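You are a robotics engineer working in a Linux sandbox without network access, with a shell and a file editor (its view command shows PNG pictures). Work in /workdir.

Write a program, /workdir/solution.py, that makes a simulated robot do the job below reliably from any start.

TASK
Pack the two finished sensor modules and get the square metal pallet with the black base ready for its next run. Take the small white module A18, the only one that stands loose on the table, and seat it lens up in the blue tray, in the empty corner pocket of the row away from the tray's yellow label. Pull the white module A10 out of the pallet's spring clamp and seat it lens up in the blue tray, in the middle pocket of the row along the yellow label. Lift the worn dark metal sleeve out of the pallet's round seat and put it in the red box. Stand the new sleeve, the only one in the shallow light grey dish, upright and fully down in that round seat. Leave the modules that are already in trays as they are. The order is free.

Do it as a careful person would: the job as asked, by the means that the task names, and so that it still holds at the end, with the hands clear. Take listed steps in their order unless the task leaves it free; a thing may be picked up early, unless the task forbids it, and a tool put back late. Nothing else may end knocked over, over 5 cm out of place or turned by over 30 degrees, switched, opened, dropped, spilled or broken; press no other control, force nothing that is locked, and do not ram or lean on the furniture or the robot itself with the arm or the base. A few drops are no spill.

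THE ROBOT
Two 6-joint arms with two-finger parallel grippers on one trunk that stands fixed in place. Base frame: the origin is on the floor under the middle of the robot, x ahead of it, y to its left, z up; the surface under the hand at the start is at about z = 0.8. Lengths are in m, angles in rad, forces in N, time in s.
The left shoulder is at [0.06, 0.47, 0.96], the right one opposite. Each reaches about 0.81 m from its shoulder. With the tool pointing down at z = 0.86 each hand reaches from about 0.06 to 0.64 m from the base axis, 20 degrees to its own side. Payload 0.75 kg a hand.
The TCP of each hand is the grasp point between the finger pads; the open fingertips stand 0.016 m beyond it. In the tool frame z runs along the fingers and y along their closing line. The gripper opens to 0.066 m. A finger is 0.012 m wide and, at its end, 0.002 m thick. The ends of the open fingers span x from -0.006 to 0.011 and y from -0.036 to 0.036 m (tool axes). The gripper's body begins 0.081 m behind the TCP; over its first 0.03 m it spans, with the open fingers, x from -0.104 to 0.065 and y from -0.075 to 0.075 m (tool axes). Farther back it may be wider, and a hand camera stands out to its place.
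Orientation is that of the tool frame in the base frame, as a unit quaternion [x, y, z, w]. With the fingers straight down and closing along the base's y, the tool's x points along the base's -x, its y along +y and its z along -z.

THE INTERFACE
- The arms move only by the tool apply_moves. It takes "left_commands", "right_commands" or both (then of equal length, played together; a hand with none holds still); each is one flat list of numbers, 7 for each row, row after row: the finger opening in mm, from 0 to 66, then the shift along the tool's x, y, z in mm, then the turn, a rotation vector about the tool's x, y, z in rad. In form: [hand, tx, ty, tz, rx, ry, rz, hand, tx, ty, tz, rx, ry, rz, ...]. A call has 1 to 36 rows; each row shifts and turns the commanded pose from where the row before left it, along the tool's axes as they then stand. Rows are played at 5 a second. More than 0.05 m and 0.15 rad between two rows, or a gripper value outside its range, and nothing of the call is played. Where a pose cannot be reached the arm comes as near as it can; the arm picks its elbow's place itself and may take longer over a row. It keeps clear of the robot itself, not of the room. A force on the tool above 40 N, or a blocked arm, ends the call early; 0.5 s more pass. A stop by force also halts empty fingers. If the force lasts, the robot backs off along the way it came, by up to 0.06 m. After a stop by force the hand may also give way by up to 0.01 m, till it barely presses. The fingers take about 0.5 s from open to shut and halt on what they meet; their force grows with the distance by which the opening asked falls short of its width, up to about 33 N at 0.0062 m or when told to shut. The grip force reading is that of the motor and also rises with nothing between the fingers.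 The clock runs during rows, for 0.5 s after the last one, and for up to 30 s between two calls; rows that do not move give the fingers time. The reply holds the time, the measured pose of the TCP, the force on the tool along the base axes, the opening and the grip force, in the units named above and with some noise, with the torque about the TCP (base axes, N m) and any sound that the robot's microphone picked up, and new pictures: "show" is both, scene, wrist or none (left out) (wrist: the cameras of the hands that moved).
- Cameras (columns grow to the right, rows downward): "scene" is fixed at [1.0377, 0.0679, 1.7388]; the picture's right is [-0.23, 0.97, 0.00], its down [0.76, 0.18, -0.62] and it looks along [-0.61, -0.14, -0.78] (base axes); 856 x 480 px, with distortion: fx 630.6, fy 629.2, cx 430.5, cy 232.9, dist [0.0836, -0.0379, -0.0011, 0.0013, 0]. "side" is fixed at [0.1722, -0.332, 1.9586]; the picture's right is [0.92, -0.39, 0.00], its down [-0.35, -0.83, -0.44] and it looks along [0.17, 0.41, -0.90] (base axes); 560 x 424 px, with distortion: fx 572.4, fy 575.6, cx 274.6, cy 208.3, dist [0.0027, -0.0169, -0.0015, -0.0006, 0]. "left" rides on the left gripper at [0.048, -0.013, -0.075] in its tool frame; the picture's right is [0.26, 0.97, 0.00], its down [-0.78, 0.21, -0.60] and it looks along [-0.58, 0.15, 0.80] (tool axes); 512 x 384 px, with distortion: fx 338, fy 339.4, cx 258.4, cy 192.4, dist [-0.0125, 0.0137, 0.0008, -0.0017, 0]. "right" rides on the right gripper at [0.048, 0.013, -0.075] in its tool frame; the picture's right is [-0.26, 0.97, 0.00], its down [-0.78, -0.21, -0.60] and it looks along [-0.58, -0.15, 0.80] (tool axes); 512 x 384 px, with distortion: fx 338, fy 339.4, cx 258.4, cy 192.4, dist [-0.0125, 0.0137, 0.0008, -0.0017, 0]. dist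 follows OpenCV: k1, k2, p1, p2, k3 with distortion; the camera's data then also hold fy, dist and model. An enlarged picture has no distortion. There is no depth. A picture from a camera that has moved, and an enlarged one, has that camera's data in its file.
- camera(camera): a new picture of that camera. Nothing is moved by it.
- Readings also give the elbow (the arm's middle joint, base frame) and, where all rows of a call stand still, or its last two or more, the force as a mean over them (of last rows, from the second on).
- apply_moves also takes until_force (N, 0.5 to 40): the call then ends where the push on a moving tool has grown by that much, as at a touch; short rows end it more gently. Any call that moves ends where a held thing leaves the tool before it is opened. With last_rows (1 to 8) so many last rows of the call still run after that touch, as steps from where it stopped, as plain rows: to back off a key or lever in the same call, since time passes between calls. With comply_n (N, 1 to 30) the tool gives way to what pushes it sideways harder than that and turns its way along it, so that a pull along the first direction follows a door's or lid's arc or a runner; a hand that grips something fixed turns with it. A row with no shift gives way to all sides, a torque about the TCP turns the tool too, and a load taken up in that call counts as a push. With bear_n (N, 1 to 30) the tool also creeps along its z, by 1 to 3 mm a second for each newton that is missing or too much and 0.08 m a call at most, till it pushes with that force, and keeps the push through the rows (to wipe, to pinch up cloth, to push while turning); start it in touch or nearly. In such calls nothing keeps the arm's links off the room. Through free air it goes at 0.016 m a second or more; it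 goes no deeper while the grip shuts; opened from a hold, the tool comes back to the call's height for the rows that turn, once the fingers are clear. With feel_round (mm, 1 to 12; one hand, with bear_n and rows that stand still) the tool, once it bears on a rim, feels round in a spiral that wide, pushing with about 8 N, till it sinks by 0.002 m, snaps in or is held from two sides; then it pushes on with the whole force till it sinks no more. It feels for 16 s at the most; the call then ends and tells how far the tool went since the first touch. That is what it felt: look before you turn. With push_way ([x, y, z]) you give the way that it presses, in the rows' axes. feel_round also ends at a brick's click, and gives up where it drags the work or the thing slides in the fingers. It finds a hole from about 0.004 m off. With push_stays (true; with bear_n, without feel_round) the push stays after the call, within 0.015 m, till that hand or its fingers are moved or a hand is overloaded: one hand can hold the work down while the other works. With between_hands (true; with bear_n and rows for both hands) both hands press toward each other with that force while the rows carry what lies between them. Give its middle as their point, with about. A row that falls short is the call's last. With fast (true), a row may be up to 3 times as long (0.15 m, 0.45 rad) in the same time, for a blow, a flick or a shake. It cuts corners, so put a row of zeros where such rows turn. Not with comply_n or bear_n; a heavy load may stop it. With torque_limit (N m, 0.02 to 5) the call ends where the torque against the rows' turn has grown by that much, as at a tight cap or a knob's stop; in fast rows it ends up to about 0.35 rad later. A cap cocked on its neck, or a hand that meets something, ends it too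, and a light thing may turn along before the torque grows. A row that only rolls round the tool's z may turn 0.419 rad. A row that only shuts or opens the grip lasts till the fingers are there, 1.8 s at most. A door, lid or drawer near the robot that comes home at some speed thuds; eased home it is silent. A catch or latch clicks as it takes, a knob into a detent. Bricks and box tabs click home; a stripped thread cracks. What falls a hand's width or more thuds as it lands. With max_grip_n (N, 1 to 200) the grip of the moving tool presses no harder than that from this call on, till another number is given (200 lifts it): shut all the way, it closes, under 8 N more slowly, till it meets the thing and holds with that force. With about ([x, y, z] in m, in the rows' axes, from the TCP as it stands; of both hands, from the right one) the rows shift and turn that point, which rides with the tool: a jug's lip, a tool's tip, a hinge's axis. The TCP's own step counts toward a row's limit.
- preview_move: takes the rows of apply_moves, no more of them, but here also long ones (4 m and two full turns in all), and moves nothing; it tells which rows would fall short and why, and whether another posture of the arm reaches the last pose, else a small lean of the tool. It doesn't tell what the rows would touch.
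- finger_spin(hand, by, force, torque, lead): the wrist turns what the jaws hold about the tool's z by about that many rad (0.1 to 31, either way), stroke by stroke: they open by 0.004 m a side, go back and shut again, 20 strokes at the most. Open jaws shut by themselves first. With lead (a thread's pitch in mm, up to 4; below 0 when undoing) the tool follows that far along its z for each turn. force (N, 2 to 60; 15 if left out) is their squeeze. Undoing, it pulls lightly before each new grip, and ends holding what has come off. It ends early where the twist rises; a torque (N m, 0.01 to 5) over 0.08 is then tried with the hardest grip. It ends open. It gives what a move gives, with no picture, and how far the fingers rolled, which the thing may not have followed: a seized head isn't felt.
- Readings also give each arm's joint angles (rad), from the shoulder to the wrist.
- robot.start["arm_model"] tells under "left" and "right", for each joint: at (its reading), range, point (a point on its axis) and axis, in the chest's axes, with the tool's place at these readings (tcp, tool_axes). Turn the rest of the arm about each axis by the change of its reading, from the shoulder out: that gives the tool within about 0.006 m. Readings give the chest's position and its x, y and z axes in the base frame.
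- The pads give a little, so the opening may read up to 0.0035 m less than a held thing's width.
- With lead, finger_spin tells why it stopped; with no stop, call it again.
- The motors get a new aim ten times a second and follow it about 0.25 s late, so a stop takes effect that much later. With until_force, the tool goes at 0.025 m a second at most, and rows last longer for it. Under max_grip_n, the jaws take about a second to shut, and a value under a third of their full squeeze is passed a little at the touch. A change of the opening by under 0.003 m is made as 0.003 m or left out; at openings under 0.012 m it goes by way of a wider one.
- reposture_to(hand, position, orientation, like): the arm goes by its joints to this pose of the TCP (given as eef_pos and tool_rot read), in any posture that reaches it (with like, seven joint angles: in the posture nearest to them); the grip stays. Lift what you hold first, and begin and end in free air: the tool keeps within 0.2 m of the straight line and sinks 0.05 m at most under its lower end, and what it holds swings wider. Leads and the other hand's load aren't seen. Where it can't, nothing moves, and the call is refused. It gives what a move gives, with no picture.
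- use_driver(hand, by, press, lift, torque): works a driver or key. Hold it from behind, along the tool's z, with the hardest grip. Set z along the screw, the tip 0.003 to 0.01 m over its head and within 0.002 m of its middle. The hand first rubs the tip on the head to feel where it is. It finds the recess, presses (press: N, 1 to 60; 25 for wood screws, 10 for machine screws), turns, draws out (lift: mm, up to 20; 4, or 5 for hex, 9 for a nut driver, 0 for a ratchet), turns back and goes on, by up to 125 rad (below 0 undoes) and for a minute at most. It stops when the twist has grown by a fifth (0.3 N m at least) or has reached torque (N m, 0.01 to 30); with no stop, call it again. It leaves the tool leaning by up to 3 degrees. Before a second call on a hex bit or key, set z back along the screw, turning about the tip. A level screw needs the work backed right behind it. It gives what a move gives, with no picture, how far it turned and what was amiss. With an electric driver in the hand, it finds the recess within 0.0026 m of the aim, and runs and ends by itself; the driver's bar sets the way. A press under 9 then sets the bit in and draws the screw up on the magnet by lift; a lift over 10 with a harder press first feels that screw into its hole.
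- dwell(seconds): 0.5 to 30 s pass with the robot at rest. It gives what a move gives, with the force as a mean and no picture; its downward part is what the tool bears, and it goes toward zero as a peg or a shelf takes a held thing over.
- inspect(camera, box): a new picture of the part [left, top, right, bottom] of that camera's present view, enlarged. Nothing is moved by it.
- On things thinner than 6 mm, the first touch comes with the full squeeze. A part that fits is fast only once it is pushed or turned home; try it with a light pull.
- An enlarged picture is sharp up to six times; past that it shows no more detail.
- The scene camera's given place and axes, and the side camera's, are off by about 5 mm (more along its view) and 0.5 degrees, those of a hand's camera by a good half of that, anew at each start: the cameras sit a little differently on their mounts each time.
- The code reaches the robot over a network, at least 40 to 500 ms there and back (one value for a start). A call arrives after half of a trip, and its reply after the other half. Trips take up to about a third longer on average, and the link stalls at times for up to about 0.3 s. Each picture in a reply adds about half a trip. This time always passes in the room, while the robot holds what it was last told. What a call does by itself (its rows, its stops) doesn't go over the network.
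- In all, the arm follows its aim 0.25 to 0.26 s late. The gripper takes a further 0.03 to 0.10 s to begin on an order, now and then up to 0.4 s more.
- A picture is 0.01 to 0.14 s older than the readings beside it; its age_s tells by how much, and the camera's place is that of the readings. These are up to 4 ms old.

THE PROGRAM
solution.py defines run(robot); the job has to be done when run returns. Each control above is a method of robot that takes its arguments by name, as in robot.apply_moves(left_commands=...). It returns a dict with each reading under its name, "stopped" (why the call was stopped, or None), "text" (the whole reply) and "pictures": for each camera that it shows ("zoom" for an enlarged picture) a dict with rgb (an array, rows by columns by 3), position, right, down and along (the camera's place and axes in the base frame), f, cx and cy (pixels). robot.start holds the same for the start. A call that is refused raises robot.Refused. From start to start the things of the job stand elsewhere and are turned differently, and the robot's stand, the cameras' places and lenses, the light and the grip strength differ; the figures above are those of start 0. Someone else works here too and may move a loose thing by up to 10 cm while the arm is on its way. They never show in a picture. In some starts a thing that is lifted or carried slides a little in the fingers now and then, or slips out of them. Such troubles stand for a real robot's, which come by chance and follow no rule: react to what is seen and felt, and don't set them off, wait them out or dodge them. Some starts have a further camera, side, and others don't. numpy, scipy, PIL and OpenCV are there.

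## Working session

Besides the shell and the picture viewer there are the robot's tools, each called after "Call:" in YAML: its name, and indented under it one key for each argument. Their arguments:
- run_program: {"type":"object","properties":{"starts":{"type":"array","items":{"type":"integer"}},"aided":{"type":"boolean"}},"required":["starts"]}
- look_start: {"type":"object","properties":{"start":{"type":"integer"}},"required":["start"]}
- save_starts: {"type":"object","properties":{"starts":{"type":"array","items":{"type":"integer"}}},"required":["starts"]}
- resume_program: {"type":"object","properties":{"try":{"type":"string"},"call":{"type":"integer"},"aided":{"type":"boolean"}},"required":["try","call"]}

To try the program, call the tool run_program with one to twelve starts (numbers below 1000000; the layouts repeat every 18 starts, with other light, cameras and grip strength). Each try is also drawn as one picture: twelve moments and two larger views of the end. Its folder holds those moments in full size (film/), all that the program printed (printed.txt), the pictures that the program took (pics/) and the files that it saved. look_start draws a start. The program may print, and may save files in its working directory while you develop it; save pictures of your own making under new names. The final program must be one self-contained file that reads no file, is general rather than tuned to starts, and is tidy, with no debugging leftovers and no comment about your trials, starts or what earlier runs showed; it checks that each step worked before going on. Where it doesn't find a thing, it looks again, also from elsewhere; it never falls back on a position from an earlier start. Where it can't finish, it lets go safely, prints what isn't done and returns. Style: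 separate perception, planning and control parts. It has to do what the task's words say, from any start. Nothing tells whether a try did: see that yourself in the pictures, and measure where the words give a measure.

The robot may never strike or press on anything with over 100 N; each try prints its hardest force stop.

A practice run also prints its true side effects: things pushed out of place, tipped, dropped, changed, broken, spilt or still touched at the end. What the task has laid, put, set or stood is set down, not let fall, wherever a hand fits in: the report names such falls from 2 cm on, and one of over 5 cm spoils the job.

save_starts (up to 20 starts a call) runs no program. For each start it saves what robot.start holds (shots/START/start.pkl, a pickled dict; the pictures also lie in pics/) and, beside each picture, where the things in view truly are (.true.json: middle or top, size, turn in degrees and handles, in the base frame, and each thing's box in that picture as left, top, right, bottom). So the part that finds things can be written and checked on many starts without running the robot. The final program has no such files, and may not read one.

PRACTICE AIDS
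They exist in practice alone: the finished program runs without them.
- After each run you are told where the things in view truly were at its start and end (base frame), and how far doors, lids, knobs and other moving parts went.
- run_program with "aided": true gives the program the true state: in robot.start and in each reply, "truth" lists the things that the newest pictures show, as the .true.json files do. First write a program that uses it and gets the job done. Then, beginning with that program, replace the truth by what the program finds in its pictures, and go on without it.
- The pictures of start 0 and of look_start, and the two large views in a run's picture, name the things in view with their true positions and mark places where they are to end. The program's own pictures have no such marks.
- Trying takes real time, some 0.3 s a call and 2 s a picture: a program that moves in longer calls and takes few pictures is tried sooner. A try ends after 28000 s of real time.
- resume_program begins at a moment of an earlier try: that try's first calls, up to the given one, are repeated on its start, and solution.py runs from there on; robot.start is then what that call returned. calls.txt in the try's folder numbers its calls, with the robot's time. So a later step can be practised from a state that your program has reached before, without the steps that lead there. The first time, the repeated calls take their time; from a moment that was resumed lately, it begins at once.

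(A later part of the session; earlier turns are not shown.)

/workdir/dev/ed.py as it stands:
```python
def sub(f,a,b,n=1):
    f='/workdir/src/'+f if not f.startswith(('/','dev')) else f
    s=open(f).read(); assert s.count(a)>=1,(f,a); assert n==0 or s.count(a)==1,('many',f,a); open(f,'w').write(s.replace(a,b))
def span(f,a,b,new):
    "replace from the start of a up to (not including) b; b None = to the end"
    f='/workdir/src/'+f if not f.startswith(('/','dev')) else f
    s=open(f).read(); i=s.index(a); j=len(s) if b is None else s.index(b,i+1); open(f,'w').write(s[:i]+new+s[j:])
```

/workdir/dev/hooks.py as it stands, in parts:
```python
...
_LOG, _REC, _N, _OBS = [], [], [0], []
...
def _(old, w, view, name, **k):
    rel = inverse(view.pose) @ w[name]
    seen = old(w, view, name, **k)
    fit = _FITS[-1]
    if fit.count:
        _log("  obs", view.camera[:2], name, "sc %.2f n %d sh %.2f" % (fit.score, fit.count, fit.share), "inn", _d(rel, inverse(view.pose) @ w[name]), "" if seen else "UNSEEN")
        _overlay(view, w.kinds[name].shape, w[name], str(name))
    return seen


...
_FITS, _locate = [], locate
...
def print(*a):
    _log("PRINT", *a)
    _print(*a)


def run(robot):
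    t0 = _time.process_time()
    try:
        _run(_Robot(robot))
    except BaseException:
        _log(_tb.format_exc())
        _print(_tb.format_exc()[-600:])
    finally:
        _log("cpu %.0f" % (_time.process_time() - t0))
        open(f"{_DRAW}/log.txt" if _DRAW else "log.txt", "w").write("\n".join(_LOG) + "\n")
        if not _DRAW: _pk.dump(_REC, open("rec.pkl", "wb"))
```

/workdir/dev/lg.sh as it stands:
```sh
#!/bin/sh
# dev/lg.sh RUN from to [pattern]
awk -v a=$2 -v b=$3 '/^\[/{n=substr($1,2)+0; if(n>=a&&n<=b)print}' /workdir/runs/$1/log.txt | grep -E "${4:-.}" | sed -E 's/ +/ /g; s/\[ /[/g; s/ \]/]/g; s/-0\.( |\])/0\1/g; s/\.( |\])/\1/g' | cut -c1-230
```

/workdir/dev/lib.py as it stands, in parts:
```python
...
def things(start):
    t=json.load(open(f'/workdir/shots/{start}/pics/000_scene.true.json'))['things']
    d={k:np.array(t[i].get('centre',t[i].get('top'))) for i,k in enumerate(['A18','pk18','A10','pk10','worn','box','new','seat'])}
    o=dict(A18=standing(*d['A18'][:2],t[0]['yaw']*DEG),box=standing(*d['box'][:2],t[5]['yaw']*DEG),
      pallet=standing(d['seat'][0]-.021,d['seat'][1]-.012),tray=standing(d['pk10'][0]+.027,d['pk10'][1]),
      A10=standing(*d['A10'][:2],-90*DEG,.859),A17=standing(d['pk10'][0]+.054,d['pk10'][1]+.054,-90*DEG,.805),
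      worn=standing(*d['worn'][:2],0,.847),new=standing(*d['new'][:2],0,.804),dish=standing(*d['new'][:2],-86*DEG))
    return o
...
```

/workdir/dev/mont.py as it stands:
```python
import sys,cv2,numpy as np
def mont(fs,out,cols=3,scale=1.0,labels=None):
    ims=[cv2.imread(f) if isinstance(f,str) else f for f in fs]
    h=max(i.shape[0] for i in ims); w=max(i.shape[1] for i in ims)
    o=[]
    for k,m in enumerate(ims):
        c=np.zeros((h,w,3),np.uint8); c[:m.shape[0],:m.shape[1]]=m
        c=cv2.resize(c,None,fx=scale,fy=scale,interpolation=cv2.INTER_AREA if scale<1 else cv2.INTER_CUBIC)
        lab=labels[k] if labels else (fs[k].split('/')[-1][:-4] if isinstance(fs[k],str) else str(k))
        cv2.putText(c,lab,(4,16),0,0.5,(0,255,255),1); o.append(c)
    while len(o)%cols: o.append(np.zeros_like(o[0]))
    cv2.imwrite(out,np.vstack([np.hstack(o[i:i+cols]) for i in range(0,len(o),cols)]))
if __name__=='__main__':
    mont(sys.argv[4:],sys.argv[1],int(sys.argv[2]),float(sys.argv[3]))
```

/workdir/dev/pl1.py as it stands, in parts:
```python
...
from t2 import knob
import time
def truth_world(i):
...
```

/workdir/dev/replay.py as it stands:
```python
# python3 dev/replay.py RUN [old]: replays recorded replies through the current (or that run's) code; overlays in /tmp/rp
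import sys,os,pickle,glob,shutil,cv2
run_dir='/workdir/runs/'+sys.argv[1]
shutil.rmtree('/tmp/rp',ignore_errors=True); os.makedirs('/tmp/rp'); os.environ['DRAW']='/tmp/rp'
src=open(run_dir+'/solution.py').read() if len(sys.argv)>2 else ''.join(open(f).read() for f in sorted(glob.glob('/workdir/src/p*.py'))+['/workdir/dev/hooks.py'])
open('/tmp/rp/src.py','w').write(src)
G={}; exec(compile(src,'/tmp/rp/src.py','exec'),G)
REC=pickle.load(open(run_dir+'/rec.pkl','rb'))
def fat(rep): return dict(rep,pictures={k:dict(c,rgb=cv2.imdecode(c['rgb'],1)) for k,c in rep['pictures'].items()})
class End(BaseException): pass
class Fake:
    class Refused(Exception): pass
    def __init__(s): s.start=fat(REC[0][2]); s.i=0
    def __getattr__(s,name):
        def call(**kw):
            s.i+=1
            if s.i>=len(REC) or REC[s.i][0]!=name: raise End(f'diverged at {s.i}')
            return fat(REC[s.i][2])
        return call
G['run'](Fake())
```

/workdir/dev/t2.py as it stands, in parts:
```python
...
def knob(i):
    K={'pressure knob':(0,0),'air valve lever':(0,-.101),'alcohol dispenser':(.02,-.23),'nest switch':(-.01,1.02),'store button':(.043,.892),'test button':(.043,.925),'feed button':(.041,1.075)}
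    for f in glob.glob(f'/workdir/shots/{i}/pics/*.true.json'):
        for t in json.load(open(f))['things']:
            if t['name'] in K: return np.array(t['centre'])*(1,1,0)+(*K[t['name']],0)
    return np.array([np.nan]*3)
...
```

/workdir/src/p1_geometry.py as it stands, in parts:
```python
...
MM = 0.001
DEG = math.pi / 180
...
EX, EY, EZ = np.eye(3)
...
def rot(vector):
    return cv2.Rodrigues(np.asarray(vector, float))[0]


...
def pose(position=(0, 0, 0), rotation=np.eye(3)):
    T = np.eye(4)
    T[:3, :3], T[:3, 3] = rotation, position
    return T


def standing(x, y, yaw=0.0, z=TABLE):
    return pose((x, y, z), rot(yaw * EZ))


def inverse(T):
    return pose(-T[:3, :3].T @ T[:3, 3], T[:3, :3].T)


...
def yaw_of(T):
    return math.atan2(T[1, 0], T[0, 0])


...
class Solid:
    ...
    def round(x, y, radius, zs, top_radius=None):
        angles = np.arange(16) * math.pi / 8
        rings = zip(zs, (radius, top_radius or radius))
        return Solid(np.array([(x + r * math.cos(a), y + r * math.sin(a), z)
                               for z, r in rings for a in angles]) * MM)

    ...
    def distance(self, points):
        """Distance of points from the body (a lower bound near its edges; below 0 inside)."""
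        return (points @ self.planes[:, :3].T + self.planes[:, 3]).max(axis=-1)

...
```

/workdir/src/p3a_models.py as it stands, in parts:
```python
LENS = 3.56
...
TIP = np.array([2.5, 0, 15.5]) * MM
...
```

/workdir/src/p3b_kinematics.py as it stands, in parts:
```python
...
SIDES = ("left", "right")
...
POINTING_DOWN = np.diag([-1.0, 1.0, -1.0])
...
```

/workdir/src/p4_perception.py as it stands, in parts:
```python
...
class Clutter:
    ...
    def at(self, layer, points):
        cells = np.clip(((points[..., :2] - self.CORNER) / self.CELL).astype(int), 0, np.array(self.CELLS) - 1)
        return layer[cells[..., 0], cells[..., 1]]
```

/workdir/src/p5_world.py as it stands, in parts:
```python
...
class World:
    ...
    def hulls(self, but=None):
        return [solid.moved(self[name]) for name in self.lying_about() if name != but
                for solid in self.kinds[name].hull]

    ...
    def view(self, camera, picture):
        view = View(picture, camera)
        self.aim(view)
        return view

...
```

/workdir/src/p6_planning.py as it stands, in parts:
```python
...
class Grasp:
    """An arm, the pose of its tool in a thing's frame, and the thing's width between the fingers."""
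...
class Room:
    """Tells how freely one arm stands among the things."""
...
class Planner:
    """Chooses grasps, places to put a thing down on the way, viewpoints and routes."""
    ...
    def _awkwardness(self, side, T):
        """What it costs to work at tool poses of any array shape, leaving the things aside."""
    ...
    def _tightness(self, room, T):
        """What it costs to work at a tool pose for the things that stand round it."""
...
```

View /workdir/runs/014_start7/film.png

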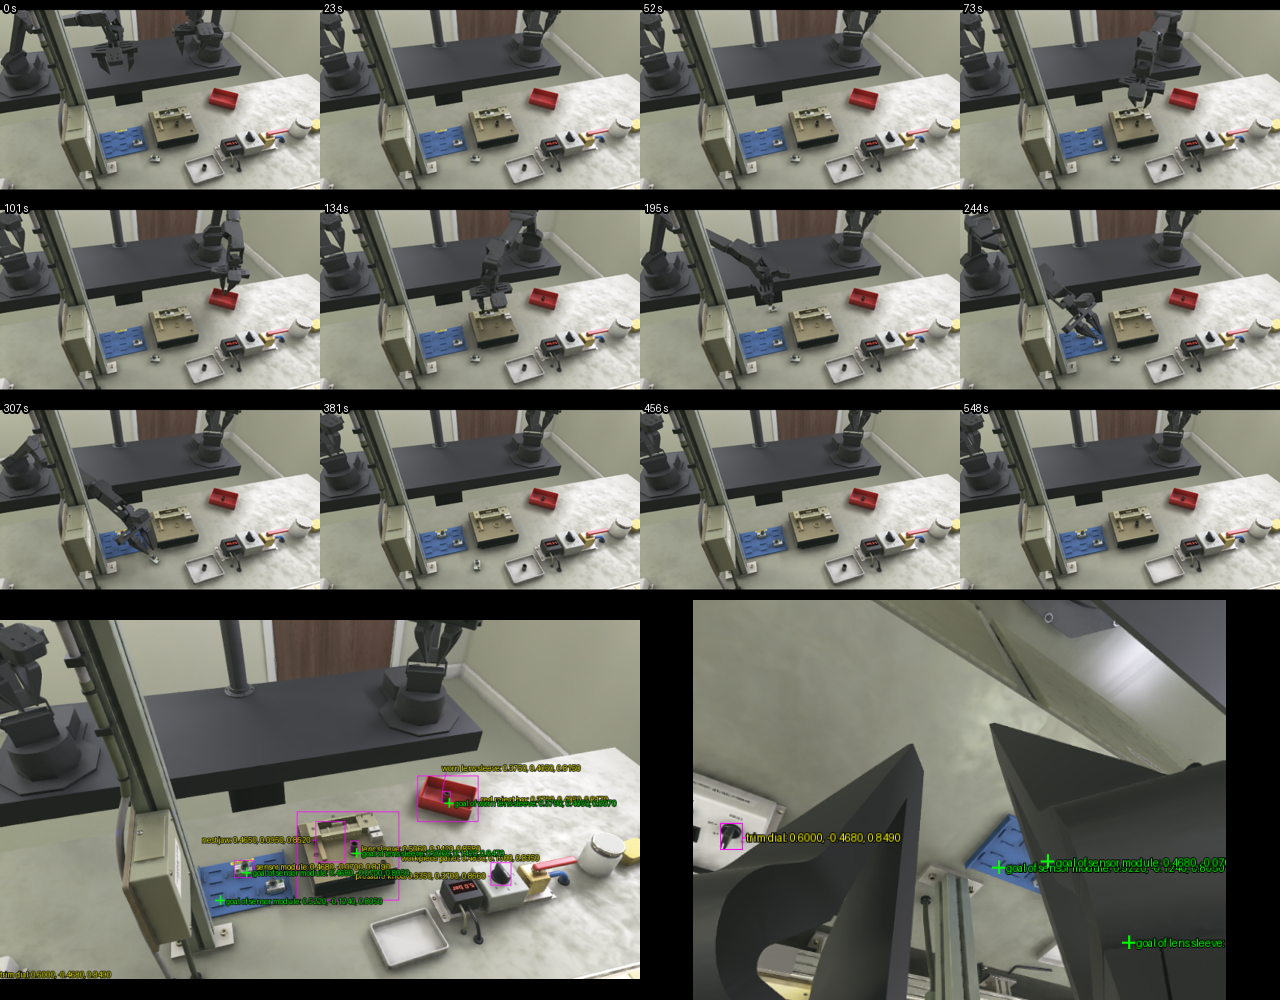

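```bash
cd /workdir; dev/lg.sh 014_start7 64 72 "obs|STEER|PRINT|move|bend" | cut -c1-150; dev/lg.sh 014_start7 106 135 "PLAN|TRUTH|PRINT|TEXT|HOLD"; python3 dev/pic.py 014_start7 3 1 68 69 70 88 89 98; cat dev/pic.py
```

```text
[64] move r t=235 rows 11 open 29.9 F [19.2 19 -1]
[64] bend 0.83 dq [-12 -83 -14 -4 98 2] miss [-2.3 -17.4 -6.6 0.8 6.7 -1.7] mm [-2.3 -0.6 -11.8]
[64] obs ri tray sc 0.50 n 427 sh 0.54 inn [-0.4 0.2 -0.1 -0.1 0 0.1] 
[64] obs ri A10 sc 0.49 n 226 sh 1.00 inn [-0.3 0.1 -0.1 0 0.1 0.4] 
[65] move r t=238 rows 2 open 22.9 F [13.6 11.6 -2.3]
[66] move r t=244 rows 25 open 22.9 F [0.4 -1.1 1.3]
[66] bend 1.14 dq [26 -65 301 61 -996 641] miss [0 -1.3 0.1 25.5 -3.1 -29.2] mm [0.4 -1.2 -1.4]
[66] obs ri dish sc 0.39 n 106 sh 0.80 inn [-2.3 1 -0.2 0.3 0 0] 
[66] obs ri pallet sc 0.62 n 168 sh 0.39 inn [0.5 0 0.4 0 -0.2 0] 
[66] obs ri A18 sc 0.38 n 245 sh 1.00 inn [0.2 -0.3 -0.3 0.1 0.1 0.2] 
[67] move r t=248 rows 10 open 22.9 F [-8.7 -8 -1]
[67] bend 0.96 dq [-31 128 -185 74 59 -92] miss [-0.6 0.9 -7.8 2.1 5.3 -5.4] mm [-1 -0.7 -2]
[67] obs ri A18 sc 0.32 n 240 sh 1.00 inn [-0.6 0 0.4 0.1 0.1 0] 
[67] STEER 1 miss [-1.1 -1.3 -2.3]
[68] move r t=251 rows 10 open 22.9 F [-8.7 -7.1 0.9]
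[68] bend 0.77 dq [4 132 -194 -43 56 43] miss [-2.4 1.3 -3.3 9.8 -2.6 -13.1] mm [-1.5 0.1 -1]
[68] obs ri A18 sc 0.25 n 244 sh 1.00 inn [-0.6 0 -0.4 0 0.1 0.1] 
[68] STEER 1 miss [-1.8 -0.4 -0.7]
[69] move r t=254 rows 8 open 22.9 F [5.6 4.5 1.1]
[69] bend 0.64 dq [0 89 -136 -11 40 10] miss [-0.3 -0.4 -2.1 3.8 2.3 -3.8] mm [-0.1 -0.2 -0.9]
[69] obs ri A18 sc 0.20 n 243 sh 1.00 inn [0.1 0.4 -0.4 0 -0.2 -0.1] 
[69] STEER 1 miss [-0.4 -0.1 -0.5]
[70] move r t=255 rows 2 open 8.8 F [3.3 1.7 0.3]
[70] obs ri A18 sc 0.18 n 134 sh 0.90 inn [0 0 0 0 0 0] UNSEEN
[70] PRINT A18 does not sit between the fingers as planned
[71] move r t=257 rows 2 open 17.6 F [3.4 1.8 -0.8]
[72] move r t=260 rows 11 open 17.6 F [14 13.8 -2.7]
[72] bend 0.96 dq [-6 -217 319 77 -98 -84] miss [-2.7 -2.4 -6.9 -14.1 10.3 14.3] mm [-2 1.2 -2.9]
[106] PRINT the fingers did not close on A18
[108] PLAN A18 right w 10 tilt -50 to tray [518.8 -124.4 804.4] yaw -90
[110] PRINT A18 is not where it was
[114] PLAN A18 left w 10 tilt -40 to None [275 -185 800] yaw 120
[122] HOLD A18 n 30 mid [7.5 0.1 28.4] axis [-36.7 0 -44]
[123] PLAN A18 left w 9 tilt -40 to None [275 -185 800] yaw 120
[130] TRUTH A18 was held [276 -187 813] [248 -166 30] tilt 83 yaw 24.0
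[130] TEXT ['heard: thud, thud']
[131] TRUTH A18 moved [248 -166 30] [224 -182 14] tilt 0 yaw 29.0
[131] PRINT A18 is not where it was
# python3 dev/pic.py RUN cols scale calls...  -> v/a.png (raw pictures of those calls)
import sys,pickle,cv2
sys.path.insert(0,'/workdir/dev')
from mont import mont
R=pickle.load(open(f'/workdir/runs/{sys.argv[1]}/rec.pkl','rb')); ims=[];names=[]
for n in sys.argv[4:]:
    for k,c in R[int(n)][2]['pictures'].items(): ims.append(cv2.imdecode(c['rgb'],1)[...,::-1].copy()); names.append(f'{n} {k}')
mont(ims,'/workdir/v/a.png',int(sys.argv[2]),float(sys.argv[3]),names)
```

View /workdir/v/a.png

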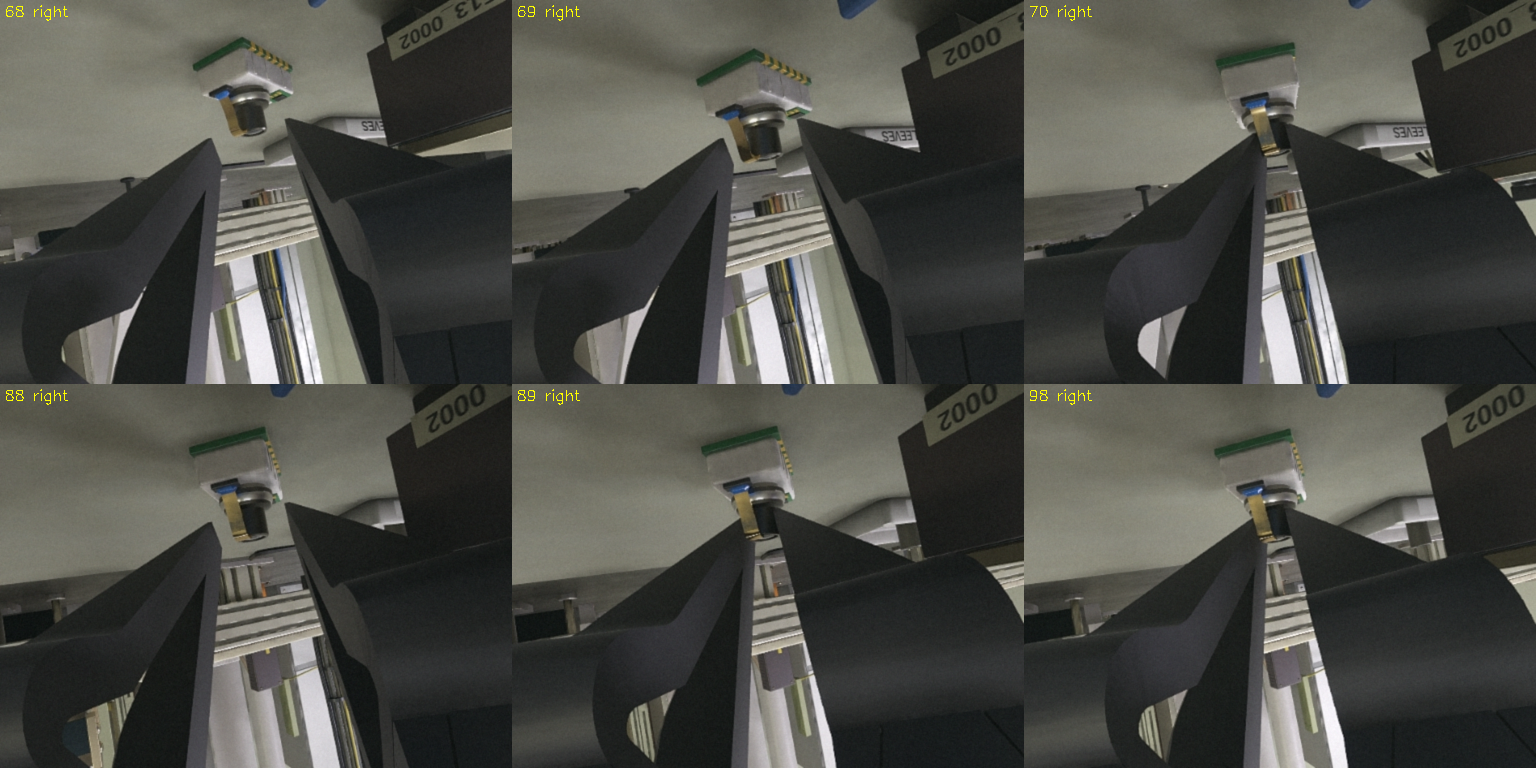

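```bash
cd /workdir; cat dev/lib.py dev/crop.py; time python3 dev/replay.py 014_start7 old >/dev/null 2>&1; ls /tmp/rp | grep A18 | tr '\n' ' '
```

```text
import glob,pickle,sys,json,os
sys.path.insert(0,'/workdir/dev')
exec(''.join(open(f).read() for f in sorted(glob.glob('/workdir/src/p*.py'))))
np.set_printoptions(precision=3,suppress=True,linewidth=170)
from mont import mont
def pics(run):
    L=pickle.load(open(f'/workdir/runs/{run}/log.pkl','rb')); o={}
    for e in L:
        if e['kind']=='pic':
            for k,c in e['rep']['pictures'].items():
                o[f"{e['side']}_{e['tag']}{'_z' if k=='zoom' else ''}"]=dict(c,state=e.get('state'),side=e['side'])
    return o
def draw(view,items,s=1,crop=None):
    im=cv2.resize(view.rgb[...,::-1].copy(),None,fx=s,fy=s,interpolation=cv2.INTER_CUBIC)
    for shape,T in items:
        o=Outline(view,shape,T)
        if not len(o): continue
        off,w=o.matches(1.0)
        for p,k in zip(o.pixels,w):
            cv2.circle(im,tuple(np.round(((p+.5)*s-.5)*8).astype(int)),5,(0,255,0) if k>0.4 else (0,0,255),-1,cv2.LINE_AA,3)
    return im
def things(start):
    t=json.load(open(f'/workdir/shots/{start}/pics/000_scene.true.json'))['things']
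    d={k:np.array(t[i].get('centre',t[i].get('top'))) for i,k in enumerate(['A18','pk18','A10','pk10','worn','box','new','seat'])}
    o=dict(A18=standing(*d['A18'][:2],t[0]['yaw']*DEG),box=standing(*d['box'][:2],t[5]['yaw']*DEG),
      pallet=standing(d['seat'][0]-.021,d['seat'][1]-.012),tray=standing(d['pk10'][0]+.027,d['pk10'][1]),
      A10=standing(*d['A10'][:2],-90*DEG,.859),A17=standing(d['pk10'][0]+.054,d['pk10'][1]+.054,-90*DEG,.805),
      worn=standing(*d['worn'][:2],0,.847),new=standing(*d['new'][:2],0,.804),dish=standing(*d['new'][:2],-86*DEG))
    return o
def tri(views,pix,origin):
    A=np.zeros((3,3));b=np.zeros(3);rs=[]
    for v,p in zip(views,pix):
        e=v.pose[:3,3]; r=unit(v.on_level([p],0.5)[0]-e); M=np.eye(3)-np.outer(r,r); A+=M;b+=M@e; rs.append((M,e))
    X=np.linalg.solve(A,b)
    return (X-origin)*1000,max(np.linalg.norm(M@(X-e)) for M,e in rs)*1000
KINDS=dict(pallet=PALLET,tray=TRAY,box=BOX,dish=DISH,post=POST,A18=MODULE,A10=MODULE,worn=WORN_SLEEVE,new=NEW_SLEEVE)
def load_plan(path):
    vals,hands,names,hosts,cl=pickle.load(open(path,'rb'))
    w=World(pickle.load(open('/workdir/shots/0/start.pkl','rb')))
    for n in names: w.enter(n,KINDS.get(n,MODULE),vals[n],spread(MM,DEG))
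    w.belief.values.update(vals); w.hosts=hosts; w.clutter.__dict__.update(cl)
    for s,h in w.hands.items(): h.joints,h.opening,h.mount,h.held,h.hold=hands[s]
    return w
# python3 dev/crop.py cols scale x0,y0,x1,y1 names...   (from /tmp/rp) -> v/a.png
import sys,cv2,glob
sys.path.insert(0,'/workdir/dev')
from mont import mont
x0,y0,x1,y1=map(int,sys.argv[3].split(','))
fs=[f for n in sys.argv[4:] for f in sorted(glob.glob(f'/tmp/rp/{n}*.jpg'))]
mont([cv2.imread(f)[y0:y1,x0:x1] for f in fs],'/workdir/v/a.png',int(sys.argv[1]),float(sys.argv[2]),[f.split('/')[-1][:-4] for f in fs])
012_A18.jpg 066_A18.jpg 067_A18.jpg 068_A18.jpg 069_A18.jpg 070_A18.jpg 074_A18.jpg 075_A18.jpg 076_A18.jpg 077_A18.jpg 078_A18.jpg 079_A18.jpg 082_A18.jpg 083_A18.jpg 084_A18.jpg 085_A18.jpg 086_A18.jpg 087_A18.jpg 088_A18.jpg 089_A18.jpg 093_A18.jpg 094_A18.jpg 095_A18.jpg 096_A18.jpg 097_A18.jpg 098_A18.jpg 102_A18.jpg 103_A18.jpg 104_A18.jpg 105_A18.jpg 110_A18.jpg 114_A18.jpg 118_A18.jpg 119_A18.jpg 120_A18.jpg 121_A18.jpg 122_A18.jpg 131_A18.jpg 
real	1m46.242s
user	1m45.307s
sys	0m2.247s
```

```bash
cd /workdir; python3 dev/crop.py 3 1.5 330,40,670,370 068_A18 069_A18 070_A18 089_A18 121_A18 122_A18
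```

```text
(no output)
```

View /workdir/v/a.png

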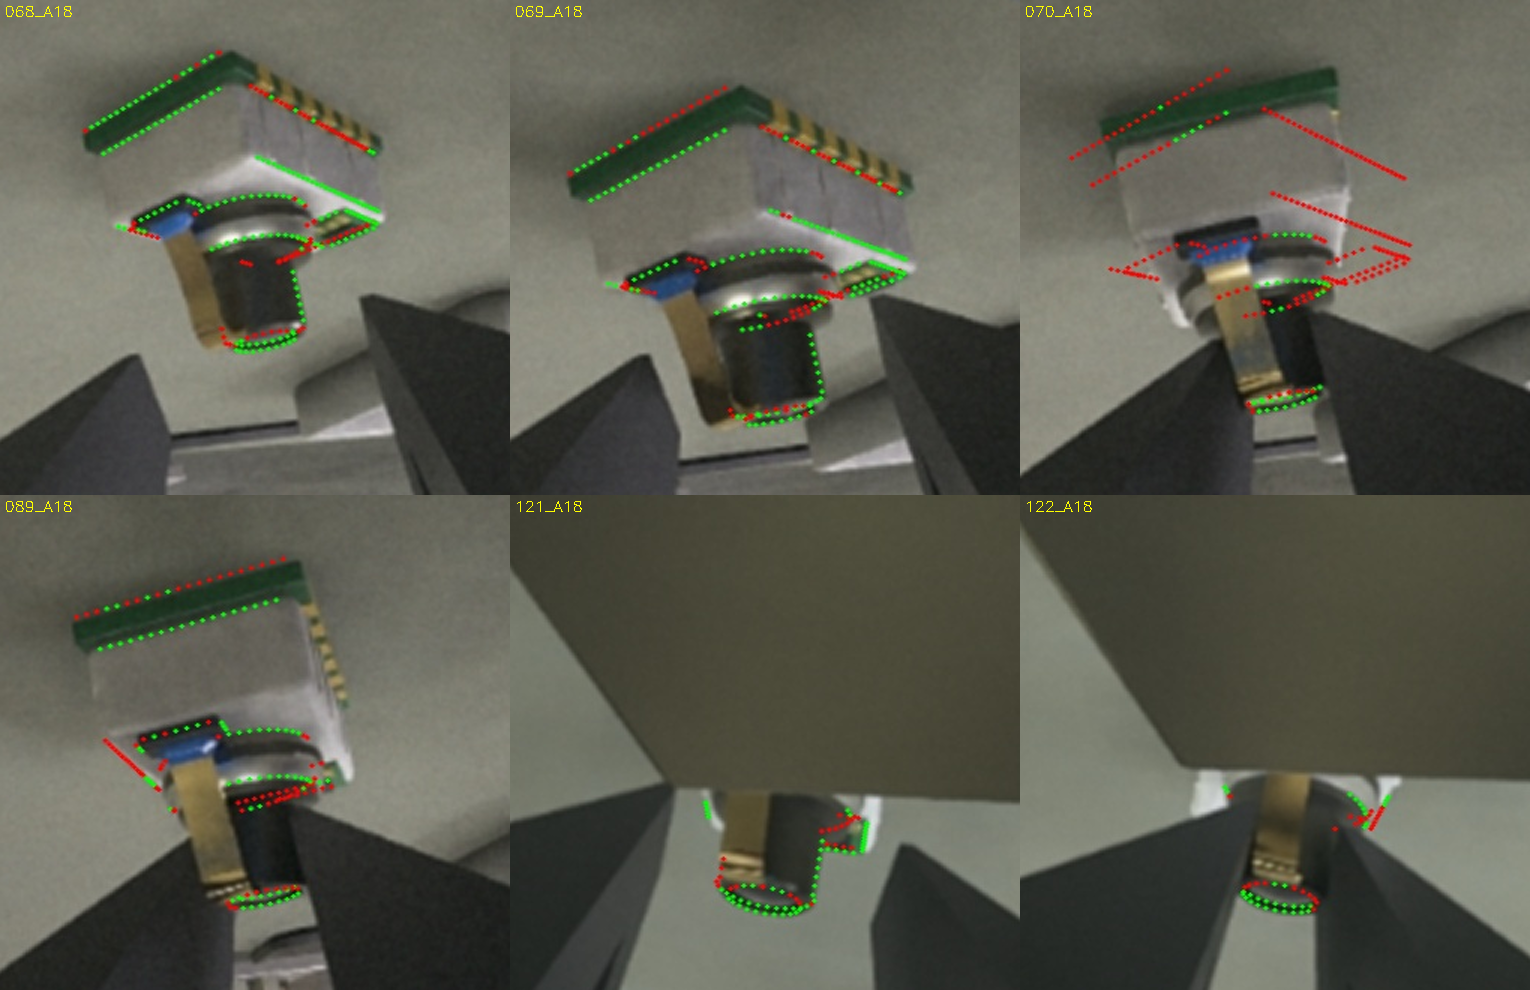

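```bash
cd /workdir; grep -h "TRUTH A18 moved" runs/01[1-4]_start*/log.txt | awk '{$1="";print}' | sort -u | head -20; python3 - <<'E'
import sys; sys.path.insert(0,'/workdir/dev')
from ed import *
sub('dev/hooks.py','''    fit = _FITS[-1]
    if fit.count:''','''    fit = _FITS[-1]
    if fit.count and not isinstance(name, tuple):
        _OBS.append((_N[0], name, view.camera, view.pose.copy(), inverse(view.pose) @ w[name], fit.score if seen else -1, [s.planes.astype(np.float32) for s in view.screens]))
    if fit.count:''')
sub('dev/hooks.py','''        if not _DRAW: _pk.dump(_REC, open("rec.pkl", "wb"))''','''        if not _DRAW: _pk.dump(_REC, open("rec.pkl", "wb"))
        _pk.dump(_OBS, open(f"{_DRAW}/obs.pkl" if _DRAW else "obs.pkl", "wb"))''')
E
for s in 7 25; do python3 dev/replay.py 014_start$s >/dev/null 2>&1; cp /tmp/rp/obs.pkl runs/014_start$s/; done; cat dev/m7.py dev/m6.py | head -70; python3 - <<'E'
import sys; sys.path.insert(0,'/workdir/dev')
from lib import *
from t2 import knob
for i in range(18):
    th=things(i); print(i,'knob',knob(i)[:2],'pallet',th['pallet'][:2,3],'A18',th['A18'][:2,3],round(yaw_of(th['A18'])/DEG),'box',th['box'][:2,3])
E
```

```text
 TRUTH A18 moved [ 248 -166 30] [ 224 -182 14] tilt 0 yaw 29.0
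 TRUTH A18 moved [ 250 -183 30] [ 250 -183 14] tilt 0 yaw 30.0
 TRUTH A18 moved [ 657 -156 814] [ 571 -135 814] tilt 0 yaw -68.0
 TRUTH A18 moved [427 -81 814] [ 423 -132 814] tilt 0 yaw 20.0
 TRUTH A18 moved [450 37 814] [523 -21 814] tilt 0 yaw -62.0
 TRUTH A18 moved [517 -31 814] [464 52 814] tilt 0 yaw -172.0
 TRUTH A18 moved [551 7 814] [619 25 814] tilt 0 yaw -42.0
 TRUTH A18 moved [564 72 814] [585 21 814] tilt 0 yaw 140.0
 TRUTH A18 moved [576 -17 814] [596 -82 814] tilt 0 yaw -145.0
 TRUTH A18 moved [603 31 814] [605 29 814] tilt 0 yaw -142.0
from ba import *
from t2 import knob,sview
from t3 import drawsolid
def column(p,new):
    s=new(6)
    s.solids.append(Solid.box((-19,19),(-19,19),(0,600)))
    for x,y in itertools.product((-p.r,p.r),repeat=2): s.line((x,y,8),(x,y,400))
    for d in (EX,-EX,EY,-EY):
        t=np.cross(EZ,d)
        for sg in (1,-1): s.line(20*d+sg*p.g*t+10*EZ,20*d+sg*p.g*t+400*EZ,sg*t,DARK)
    s.rectangle((-p.fx,p.fx),(-p.fy,p.fy),4,BRIGHT,sides='yY')
    for sg in (1,-1): s.rectangle((-p.fx,p.fx),sorted((sg*20,sg*p.fy)),4,BRIGHT,sides='xX')
    s.block((p.x0,p.x1),(p.y0,p.y1),(p.z0,p.z1),trim=6)
    return s
par=dict(r=20,g=4,fx=20,fy=50,x0=20,x1=135,y0=-25,y1=25,z0=195,z1=315)
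if __name__=='__main__':
  sh=make(column,par,True); obs=[]
  for i in (0,3,4,5,6,7,8,9,10,11,13,14,15,16,17):
    for c in ('scene','side'):
        v=sview(i,c); T=standing(*(knob(i)+[-.04,-.52,0])[:2]); C=adjoint(inverse(T)@v.pose); cov=C@spread([.005,.005,.008],.5*DEG)@C.T
        f=locate(v,sh,T,reach=12,blur=1.2,cov=cov)
        if f.score>.15 and f.count>150: obs.append([v,f.pose,T,cov])
  print(len(obs))
  par=bundle(column,par,obs,sp=10,widths=(6,6,5,5,4,4,3,2,1.5,1,1)); sh=make(column,par,True); ims=[]
  for v,T,_,_ in obs[:12:2]:
    im=draw(v,[(sh,T)]); drawsolid(im,v,Solid.box((-120,170),(-580,580),(790,833)))
    p=v.project(T[:3,3]+[0,0,.15])[0]; x=int(np.clip(p[0]-180,0,v.size[0]-500)); ims.append(im[:424,x:x+500])
  mont(ims,'../v/a.png',3,1)
from ba import *
from m4 import add
from t2 import knob,sview
def walls(s,X,Y,h,w):
    for sg in (1,-1):
        s.solids.append(Solid.box((sg*(X-w),sg*X),(-Y,Y),(0,h))); s.solids.append(Solid.box((-X,X),(sg*(Y-w),sg*Y),(0,h)))
def dish(p,new):
    s=new(2.5); walls(s,54.3,39.3,15,1.7)
    s.rectangle((-p.X,p.X),(-p.Y,p.Y),p.h,BRIGHT,6,only=FAR)
    s.rectangle((-p.X+p.w,p.X-p.w),(-p.Y+p.w,p.Y-p.w),p.hi,DARK,4)
    s.rectangle((-p.X,p.X),(-p.Y,p.Y),p.hn,BRIGHT,6,only=NEAR)
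    m=new(1.0); m.k=1000
    m.barrel(0,0,p.r,(2,22),DARK); m.circle(0,0,p.f,p.r,DARK,NEAR); m.circle(0,0,p.t,p.r,DARK,FAR); m.circle(0,0,23.2,p.ri,DARK)
    add(s,m,standing(0,0,0,.004))
    return s
def box(p,new):
    s=new(2.5); walls(s,39.3,54.3,33,1.2)
    s.rectangle((-p.X,p.X),(-p.Y,p.Y),p.h,RED,6,only=FAR)
    s.rectangle((-p.X+p.w,p.X-p.w),(-p.Y+p.w,p.Y-p.w),p.hi,DARK,4)
    s.rectangle((-p.X,p.X),(-p.Y,p.Y),p.f,RED,6,below=True)
    return s
if __name__=='__main__':
  ims=[]
  for fn,par,key in ((dish,dict(X=55,Y=40,h=15.5,hn=15,w=3,hi=15.5,r=7.3,f=.3,t=22.8,ri=5.6),'dish'),(box,dict(X=40,Y=55,h=33.5,w=2.5,hi=33.5,f=.5),'box')):
    sh=make(fn,par,True); obs=[]
    L=[(st,pic) for st in (12,1) for k,pic in pics(f'005_start{st}').items() if key in k and k.endswith('_z')]
    if key=='box': L+=[(i,dict(pickle.load(open(f'/workdir/shots/{i}/start.pkl','rb'))['pictures']['scene'],state=None,side='scene')) for i in range(18)]
    for st,pic in L:
        v=getview(pic); T=things(st)[key]; hand=pic['state'] is not None
        f=locate(v,sh,T,reach=90 if 'dist' not in pic else 15,blur=3 if 'dist' not in pic else 1.5,rolls=(-5,-2.5,0,2.5) if hand else (0,),cov=spread(0.008,(3 if hand else .6)*DEG))
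        print(st,round(f.score,2),(difference(T,f.pose)*[1e3,1e3,1e3,57.3,57.3,57.3]).round(1))
        if f.score>.1: obs.append([v,f.pose,T,spread(0.01,(4 if hand else .6)*DEG)])
    par=bundle(fn,par,obs,fixed=('X',) if key=='dish' else (),sp=2); sh=make(fn,par,True)
    ims+=[draw(o[0],[(sh,o[1])])[:384,150*(o[0].size[0]>600):][:,:512] for o in (obs[:5:2] if key=='dish' else obs[:3])]
  mont(ims,'../v/a.png',3,1)
0 knob [0.585 0.37 ] pallet [0.411 0.13 ] A18 [ 0.564 -0.031] 37 box [0.408 0.353]
1 knob [nan nan] pallet [0.325 0.13 ] A18 [0.602 0.039] -76 box [0.323 0.372]
2 knob [nan nan] pallet [0.332 0.13 ] A18 [ 0.517 -0.031] 176 box [0.418 0.42 ]
3 knob [0.535 0.37 ] pallet [0.29 0.13] A18 [ 0.484 -0.002] 19 box [0.317 0.416]
4 knob [0.585 0.37 ] pallet [0.326 0.13 ] A18 [0.45  0.037] -74 box [0.334 0.365]
5 knob [0.535 0.37 ] pallet [0.388 0.13 ] A18 [0.575 0.077] 3 box [0.312 0.339]
6 knob [0.585 0.42 ] pallet [0.311 0.18 ] A18 [ 0.493 -0.086] 79 box [0.363 0.466]
7 knob [0.635 0.37 ] pallet [0.485 0.13 ] A18 [0.602 0.033] -109 box [0.379 0.405]
8 knob [0.585 0.37 ] pallet [0.31 0.13] A18 [ 0.576 -0.017] -140 box [0.414 0.36 ]
9 knob [0.535 0.37 ] pallet [0.354 0.13 ] A18 [0.491 0.049] -72 box [0.408 0.352]
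10 knob [0.535 0.37 ] pallet [0.404 0.13 ] A18 [0.564 0.072] 140 box [0.312 0.386]
11 knob [0.585 0.17 ] pallet [ 0.399 -0.07 ] A18 [ 0.657 -0.156] -63 box [0.458 0.133]
12 knob [0.535 0.37 ] pallet [0.279 0.13 ] A18 [0.411 0.008] 11 box [0.389 0.359]
13 knob [0.585 0.32 ] pallet [0.314 0.08 ] A18 [ 0.427 -0.081] 25 box [0.347 0.353]
14 knob [0.585 0.32 ] pallet [0.433 0.08 ] A18 [0.564 0.03 ] 163 box [0.396 0.267]
15 knob [0.585 0.17 ] pallet [ 0.407 -0.07 ] A18 [ 0.642 -0.106] 128 box [0.303 0.13 ]
16 knob [0.635 0.42 ] pallet [0.439 0.18 ] A18 [0.551 0.007] -52 box [0.374 0.375]
17 knob [0.685 0.27 ] pallet [0.445 0.03 ] A18 [ 0.602 -0.24 ] -74 box [0.528 0.284]
```

```bash
cd /workdir/dev; cat > cov.py <<'E'
from pl1 import *
def fam():
    ways=[('body',turn,(0,0,5.7),34 if turn%180 else 22) for turn in range(0,360,90)]
    for a in (12,24):
        ways+=[(f'ask{a}',turn+s*a,(0,0,5.7),(34 if turn%180 else 22)/math.cos(a*DEG)+10*math.tan(a*DEG)) for turn in range(0,360,90) for s in (1,-1)]
    ways+=[('lens',end+12+k,(LENS,0,19),9.6) for end in (0,180) for k in range(-36,37,12)]
    ways+=[('flex',end+102+k,(LENS+1,0,19),15) for end in (0,180) for k in range(-42,43,12)]
    out=[]
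    for side,(f,turn,low,width),tilt in itertools.product(SIDES,ways,np.arange(-60,61,5)*DEG):
        R=rot(turn*DEG*EZ)@rot(tilt*EY)@POINTING_DOWN; tip=(low+5*abs(math.sin(tilt))*EZ)*MM
        g=Grasp(side,pose(tip-R@TIP,R),width*MM); g.f=f; g.t=round(tilt/DEG); out.append(g)
    return out
G=fam(); rng=np.random.default_rng(1)
def best(w,P,caution=1.):
    o={}
    rooms={}
    A={}
    for s in SIDES:
        gs=[g for g in G if g.side==s]; a=P._awkwardness(s,w['A18']@np.array([g.pose for g in gs]))
        A.update(zip(gs,a))
    for g in sorted(A,key=A.get):
        if A[g]<o.get(g.f,(np.inf,))[0]:
            k=g.side,g.width
            if k not in rooms: rooms[k]=Room(w,g.side,g.width+P.SPREAD,w.hulls('A18'),'A18',caution)
            c=A[g]+P._tightness(rooms[k],w['A18']@g.pose)
            if c<o.get(g.f,(np.inf,))[0]: o[g.f]=c,g.side[0],g.t
    return o
if __name__=='__main__':
  res=[]
  for i in range(int(sys.argv[1]),18,2):
    w,v=truth_world(i); P=Planner(w); T0=w['A18']; w.kinds.pop('A10')
    Ts=[T0]
    while len(Ts)<13:
        a=rng.uniform(0,6.283); T=standing(*(T0[:2,3]+rng.uniform(.05,.1)*np.array([math.cos(a),math.sin(a)])),yaw_of(T0)+rng.uniform(-.3,.3))
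        if min(s.distance(T[:3,3]+.002*EZ) for s in w.hulls('A18'))>.028 and w.clutter.at(w.clutter.heights,T[:3,3])<.015: Ts.append(T)
    for k,T in enumerate(Ts):
        w.belief.values['A18']=T; o=best(w,P); o2=best(w,P,.3) if min([x[0] for x in o.values()]+[99])>12 else {}
        res.append((i,k,T,o,o2))
  pickle.dump(res,open(f'/tmp/cov{sys.argv[1]}.pkl','wb'))
E
sed -i 's/^import time$/import time/' pl1.py; (time (python3 cov.py 0 & python3 cov.py 1; wait)) 2>&1 | tail -5; cat > cov2.py <<'E'
from lib import *
R=sorted(pickle.load(open('/tmp/cov0.pkl','rb'))+pickle.load(open('/tmp/cov1.pkl','rb')),key=lambda r:r[:2])
for i,k,T,o,o2 in R:
    if o.get('body',(99,))[0]>8: print(i,k,(T[:2,3]*1000).round().astype(int),round(yaw_of(T)/DEG),' '.join('%s %.0f%s%+d'%(f,*o[f]) for f in sorted(o)),'|',' '.join('%s %.0f%s%+d'%(f,*o2[f]) for f in sorted(o2)))
print(len(R))
E
python3 cov2.py
```

```text
real	0m45.922s
user	1m26.134s
sys	0m0.591s
0 0 [564 -31] 37 ask12 6l-40 ask24 2r+35 body 8l-35 flex 3r+45 lens 2r+35 | 
0 1 [626 -52] 34 flex 10r-55 | 
0 2 [597 -93] 39 flex 10r-60 | 
0 3 [650 -16] 38  | 
0 4 [521  47] 30 ask12 4l-15 ask24 2l-20 flex 1l-20 lens 4l+35 | 
0 8 [648 -52] 38  | 
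0 10 [638 -12] 36 flex 8l-55 | 
1 2 [664  18] -79  | 
1 4 [688  54] -75 lens 8l-55 | 
1 7 [686  18] -75  | 
1 10 [615 -41] -62 ask24 5r+45 flex 4r+50 lens 8l-55 | 
1 11 [676  58] -77 ask24 8l-55 flex 7l-55 lens 6l-50 | 
1 12 [678  70] -64 ask12 7l-50 ask24 5l-50 lens 6l-50 | 
5 5 [630  17] 14 ask12 7l-50 ask24 5l-50 flex 5l-50 lens 8l-55 | 
5 10 [496  29] 11 ask12 3l-15 ask24 2l-20 flex 1l-20 lens 1l-20 | 
5 11 [662  61] 13 ask24 7l-50 flex 5l-50 lens 7l-55 | 
7 0 [602  33] -109 ask24 10r-45 flex 6l-35 lens 6r-50 | 
7 1 [611 -43] -121 flex 5r+45 | 
7 2 [670  18] -116  | 
7 3 [634 -13] -101 flex 7r+45 | 
7 4 [629  97] -118 ask24 8l-30 flex 3l-35 lens 7l-35 | 
7 5 [640 -25] -93  | flex 6r+50
7 6 [601 -39] -119 ask24 8r-50 flex 3r+45 | 
7 7 [644   4] -116 flex 10r-50 | 
7 8 [665  33] -97  | 
7 9 [645  77] -107 flex 6l-35 lens 7l-50 | 
7 10 [658 -33] -105  | 
7 11 [689  78] -108 ask24 10l-50 flex 7l-50 | 
7 12 [613 -43] -105 ask24 7r+40 flex 4r+45 | 
8 5 [632   0] -151 ask12 6l-50 ask24 6l-50 body 8l-55 flex 5l+50 lens 6r+50 | 
8 7 [662 -43] -134  | 
8 8 [630 -97] -156  | 
10 1 [526 106] 126 ask12 4l-10 ask24 2l-10 flex 0l-15 lens 0l-10 | 
11 1 [ 730 -192] -76 ask12 10r+45 flex 9r+50 | 
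11 2 [ 713 -108] -77 ask12 7r-50 ask24 9r-50 body 9r-55 flex 6r+50 | 
11 4 [ 689 -240] -49 ask24 4r+40 lens 2r+40 | 
11 5 [ 616 -230] -75 ask12 1r+25 ask24 1r-20 flex 1r-20 lens 1r+20 | 
11 6 [ 710 -148] -47 ask24 5r-45 flex 4r+50 lens 5r+50 | 
11 7 [ 598 -233] -68 ask12 2r-20 ask24 1r-20 flex 1r-20 lens 0r-15 | 
11 10 [ 728 -171] -51 ask24 11r+45 flex 9r+50 lens 13r-55 | 
11 11 [ 722 -132] -61 ask12 12r-50 body 13r-50 flex 8r-60 | 
14 0 [564  30] 163 flex 4l-35 lens 3l-30 | 
14 1 [629 -10] 156 flex 7r-50 lens 6r-50 | 
14 2 [590 -16] 174 ask24 8r-35 flex 7l-45 lens 3r-40 | 
14 3 [601 -59] 169 ask12 4r+40 ask24 2r+35 lens 2r+35 | 
14 4 [649  -1] 179 flex 7l-55 lens 8r-55 | 
14 5 [634  24] 156 ask12 6l-45 ask24 5l-45 flex 6l-50 lens 5l-45 | 
14 6 [593 -38] 155 ask24 7r+40 flex 9l-55 lens 2r+35 | 
14 8 [550 -62] 148 ask24 2r-20 flex 1r-25 lens 1r-25 | 
14 9 [534 -35] 160 ask12 4r+20 ask24 2r-25 flex 1r-25 lens 1r-25 | 
14 10 [547 -33] 163 ask24 3r-25 flex 1r-25 lens 1r-30 | 
14 12 [548 -46] 160 ask24 8r+20 flex 1r-25 lens 1r-25 | 
15 1 [680 -45] 126 flex 8r+50 | 
15 4 [ 727 -137] 144 flex 11r-50 lens 7r-55 | 
15 6 [ 712 -112] 121 ask12 9r-55 body 8r-50 flex 7r+50 | 
15 7 [ 671 -174] 120 ask12 2r-35 ask24 2r+35 flex 2r-35 lens 4r-45 | 
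15 9 [681 -35] 112 flex 9r-55 | 
15 10 [693 -73] 145 ask24 11r-50 flex 7r+50 lens 9r-55 | 
234
```

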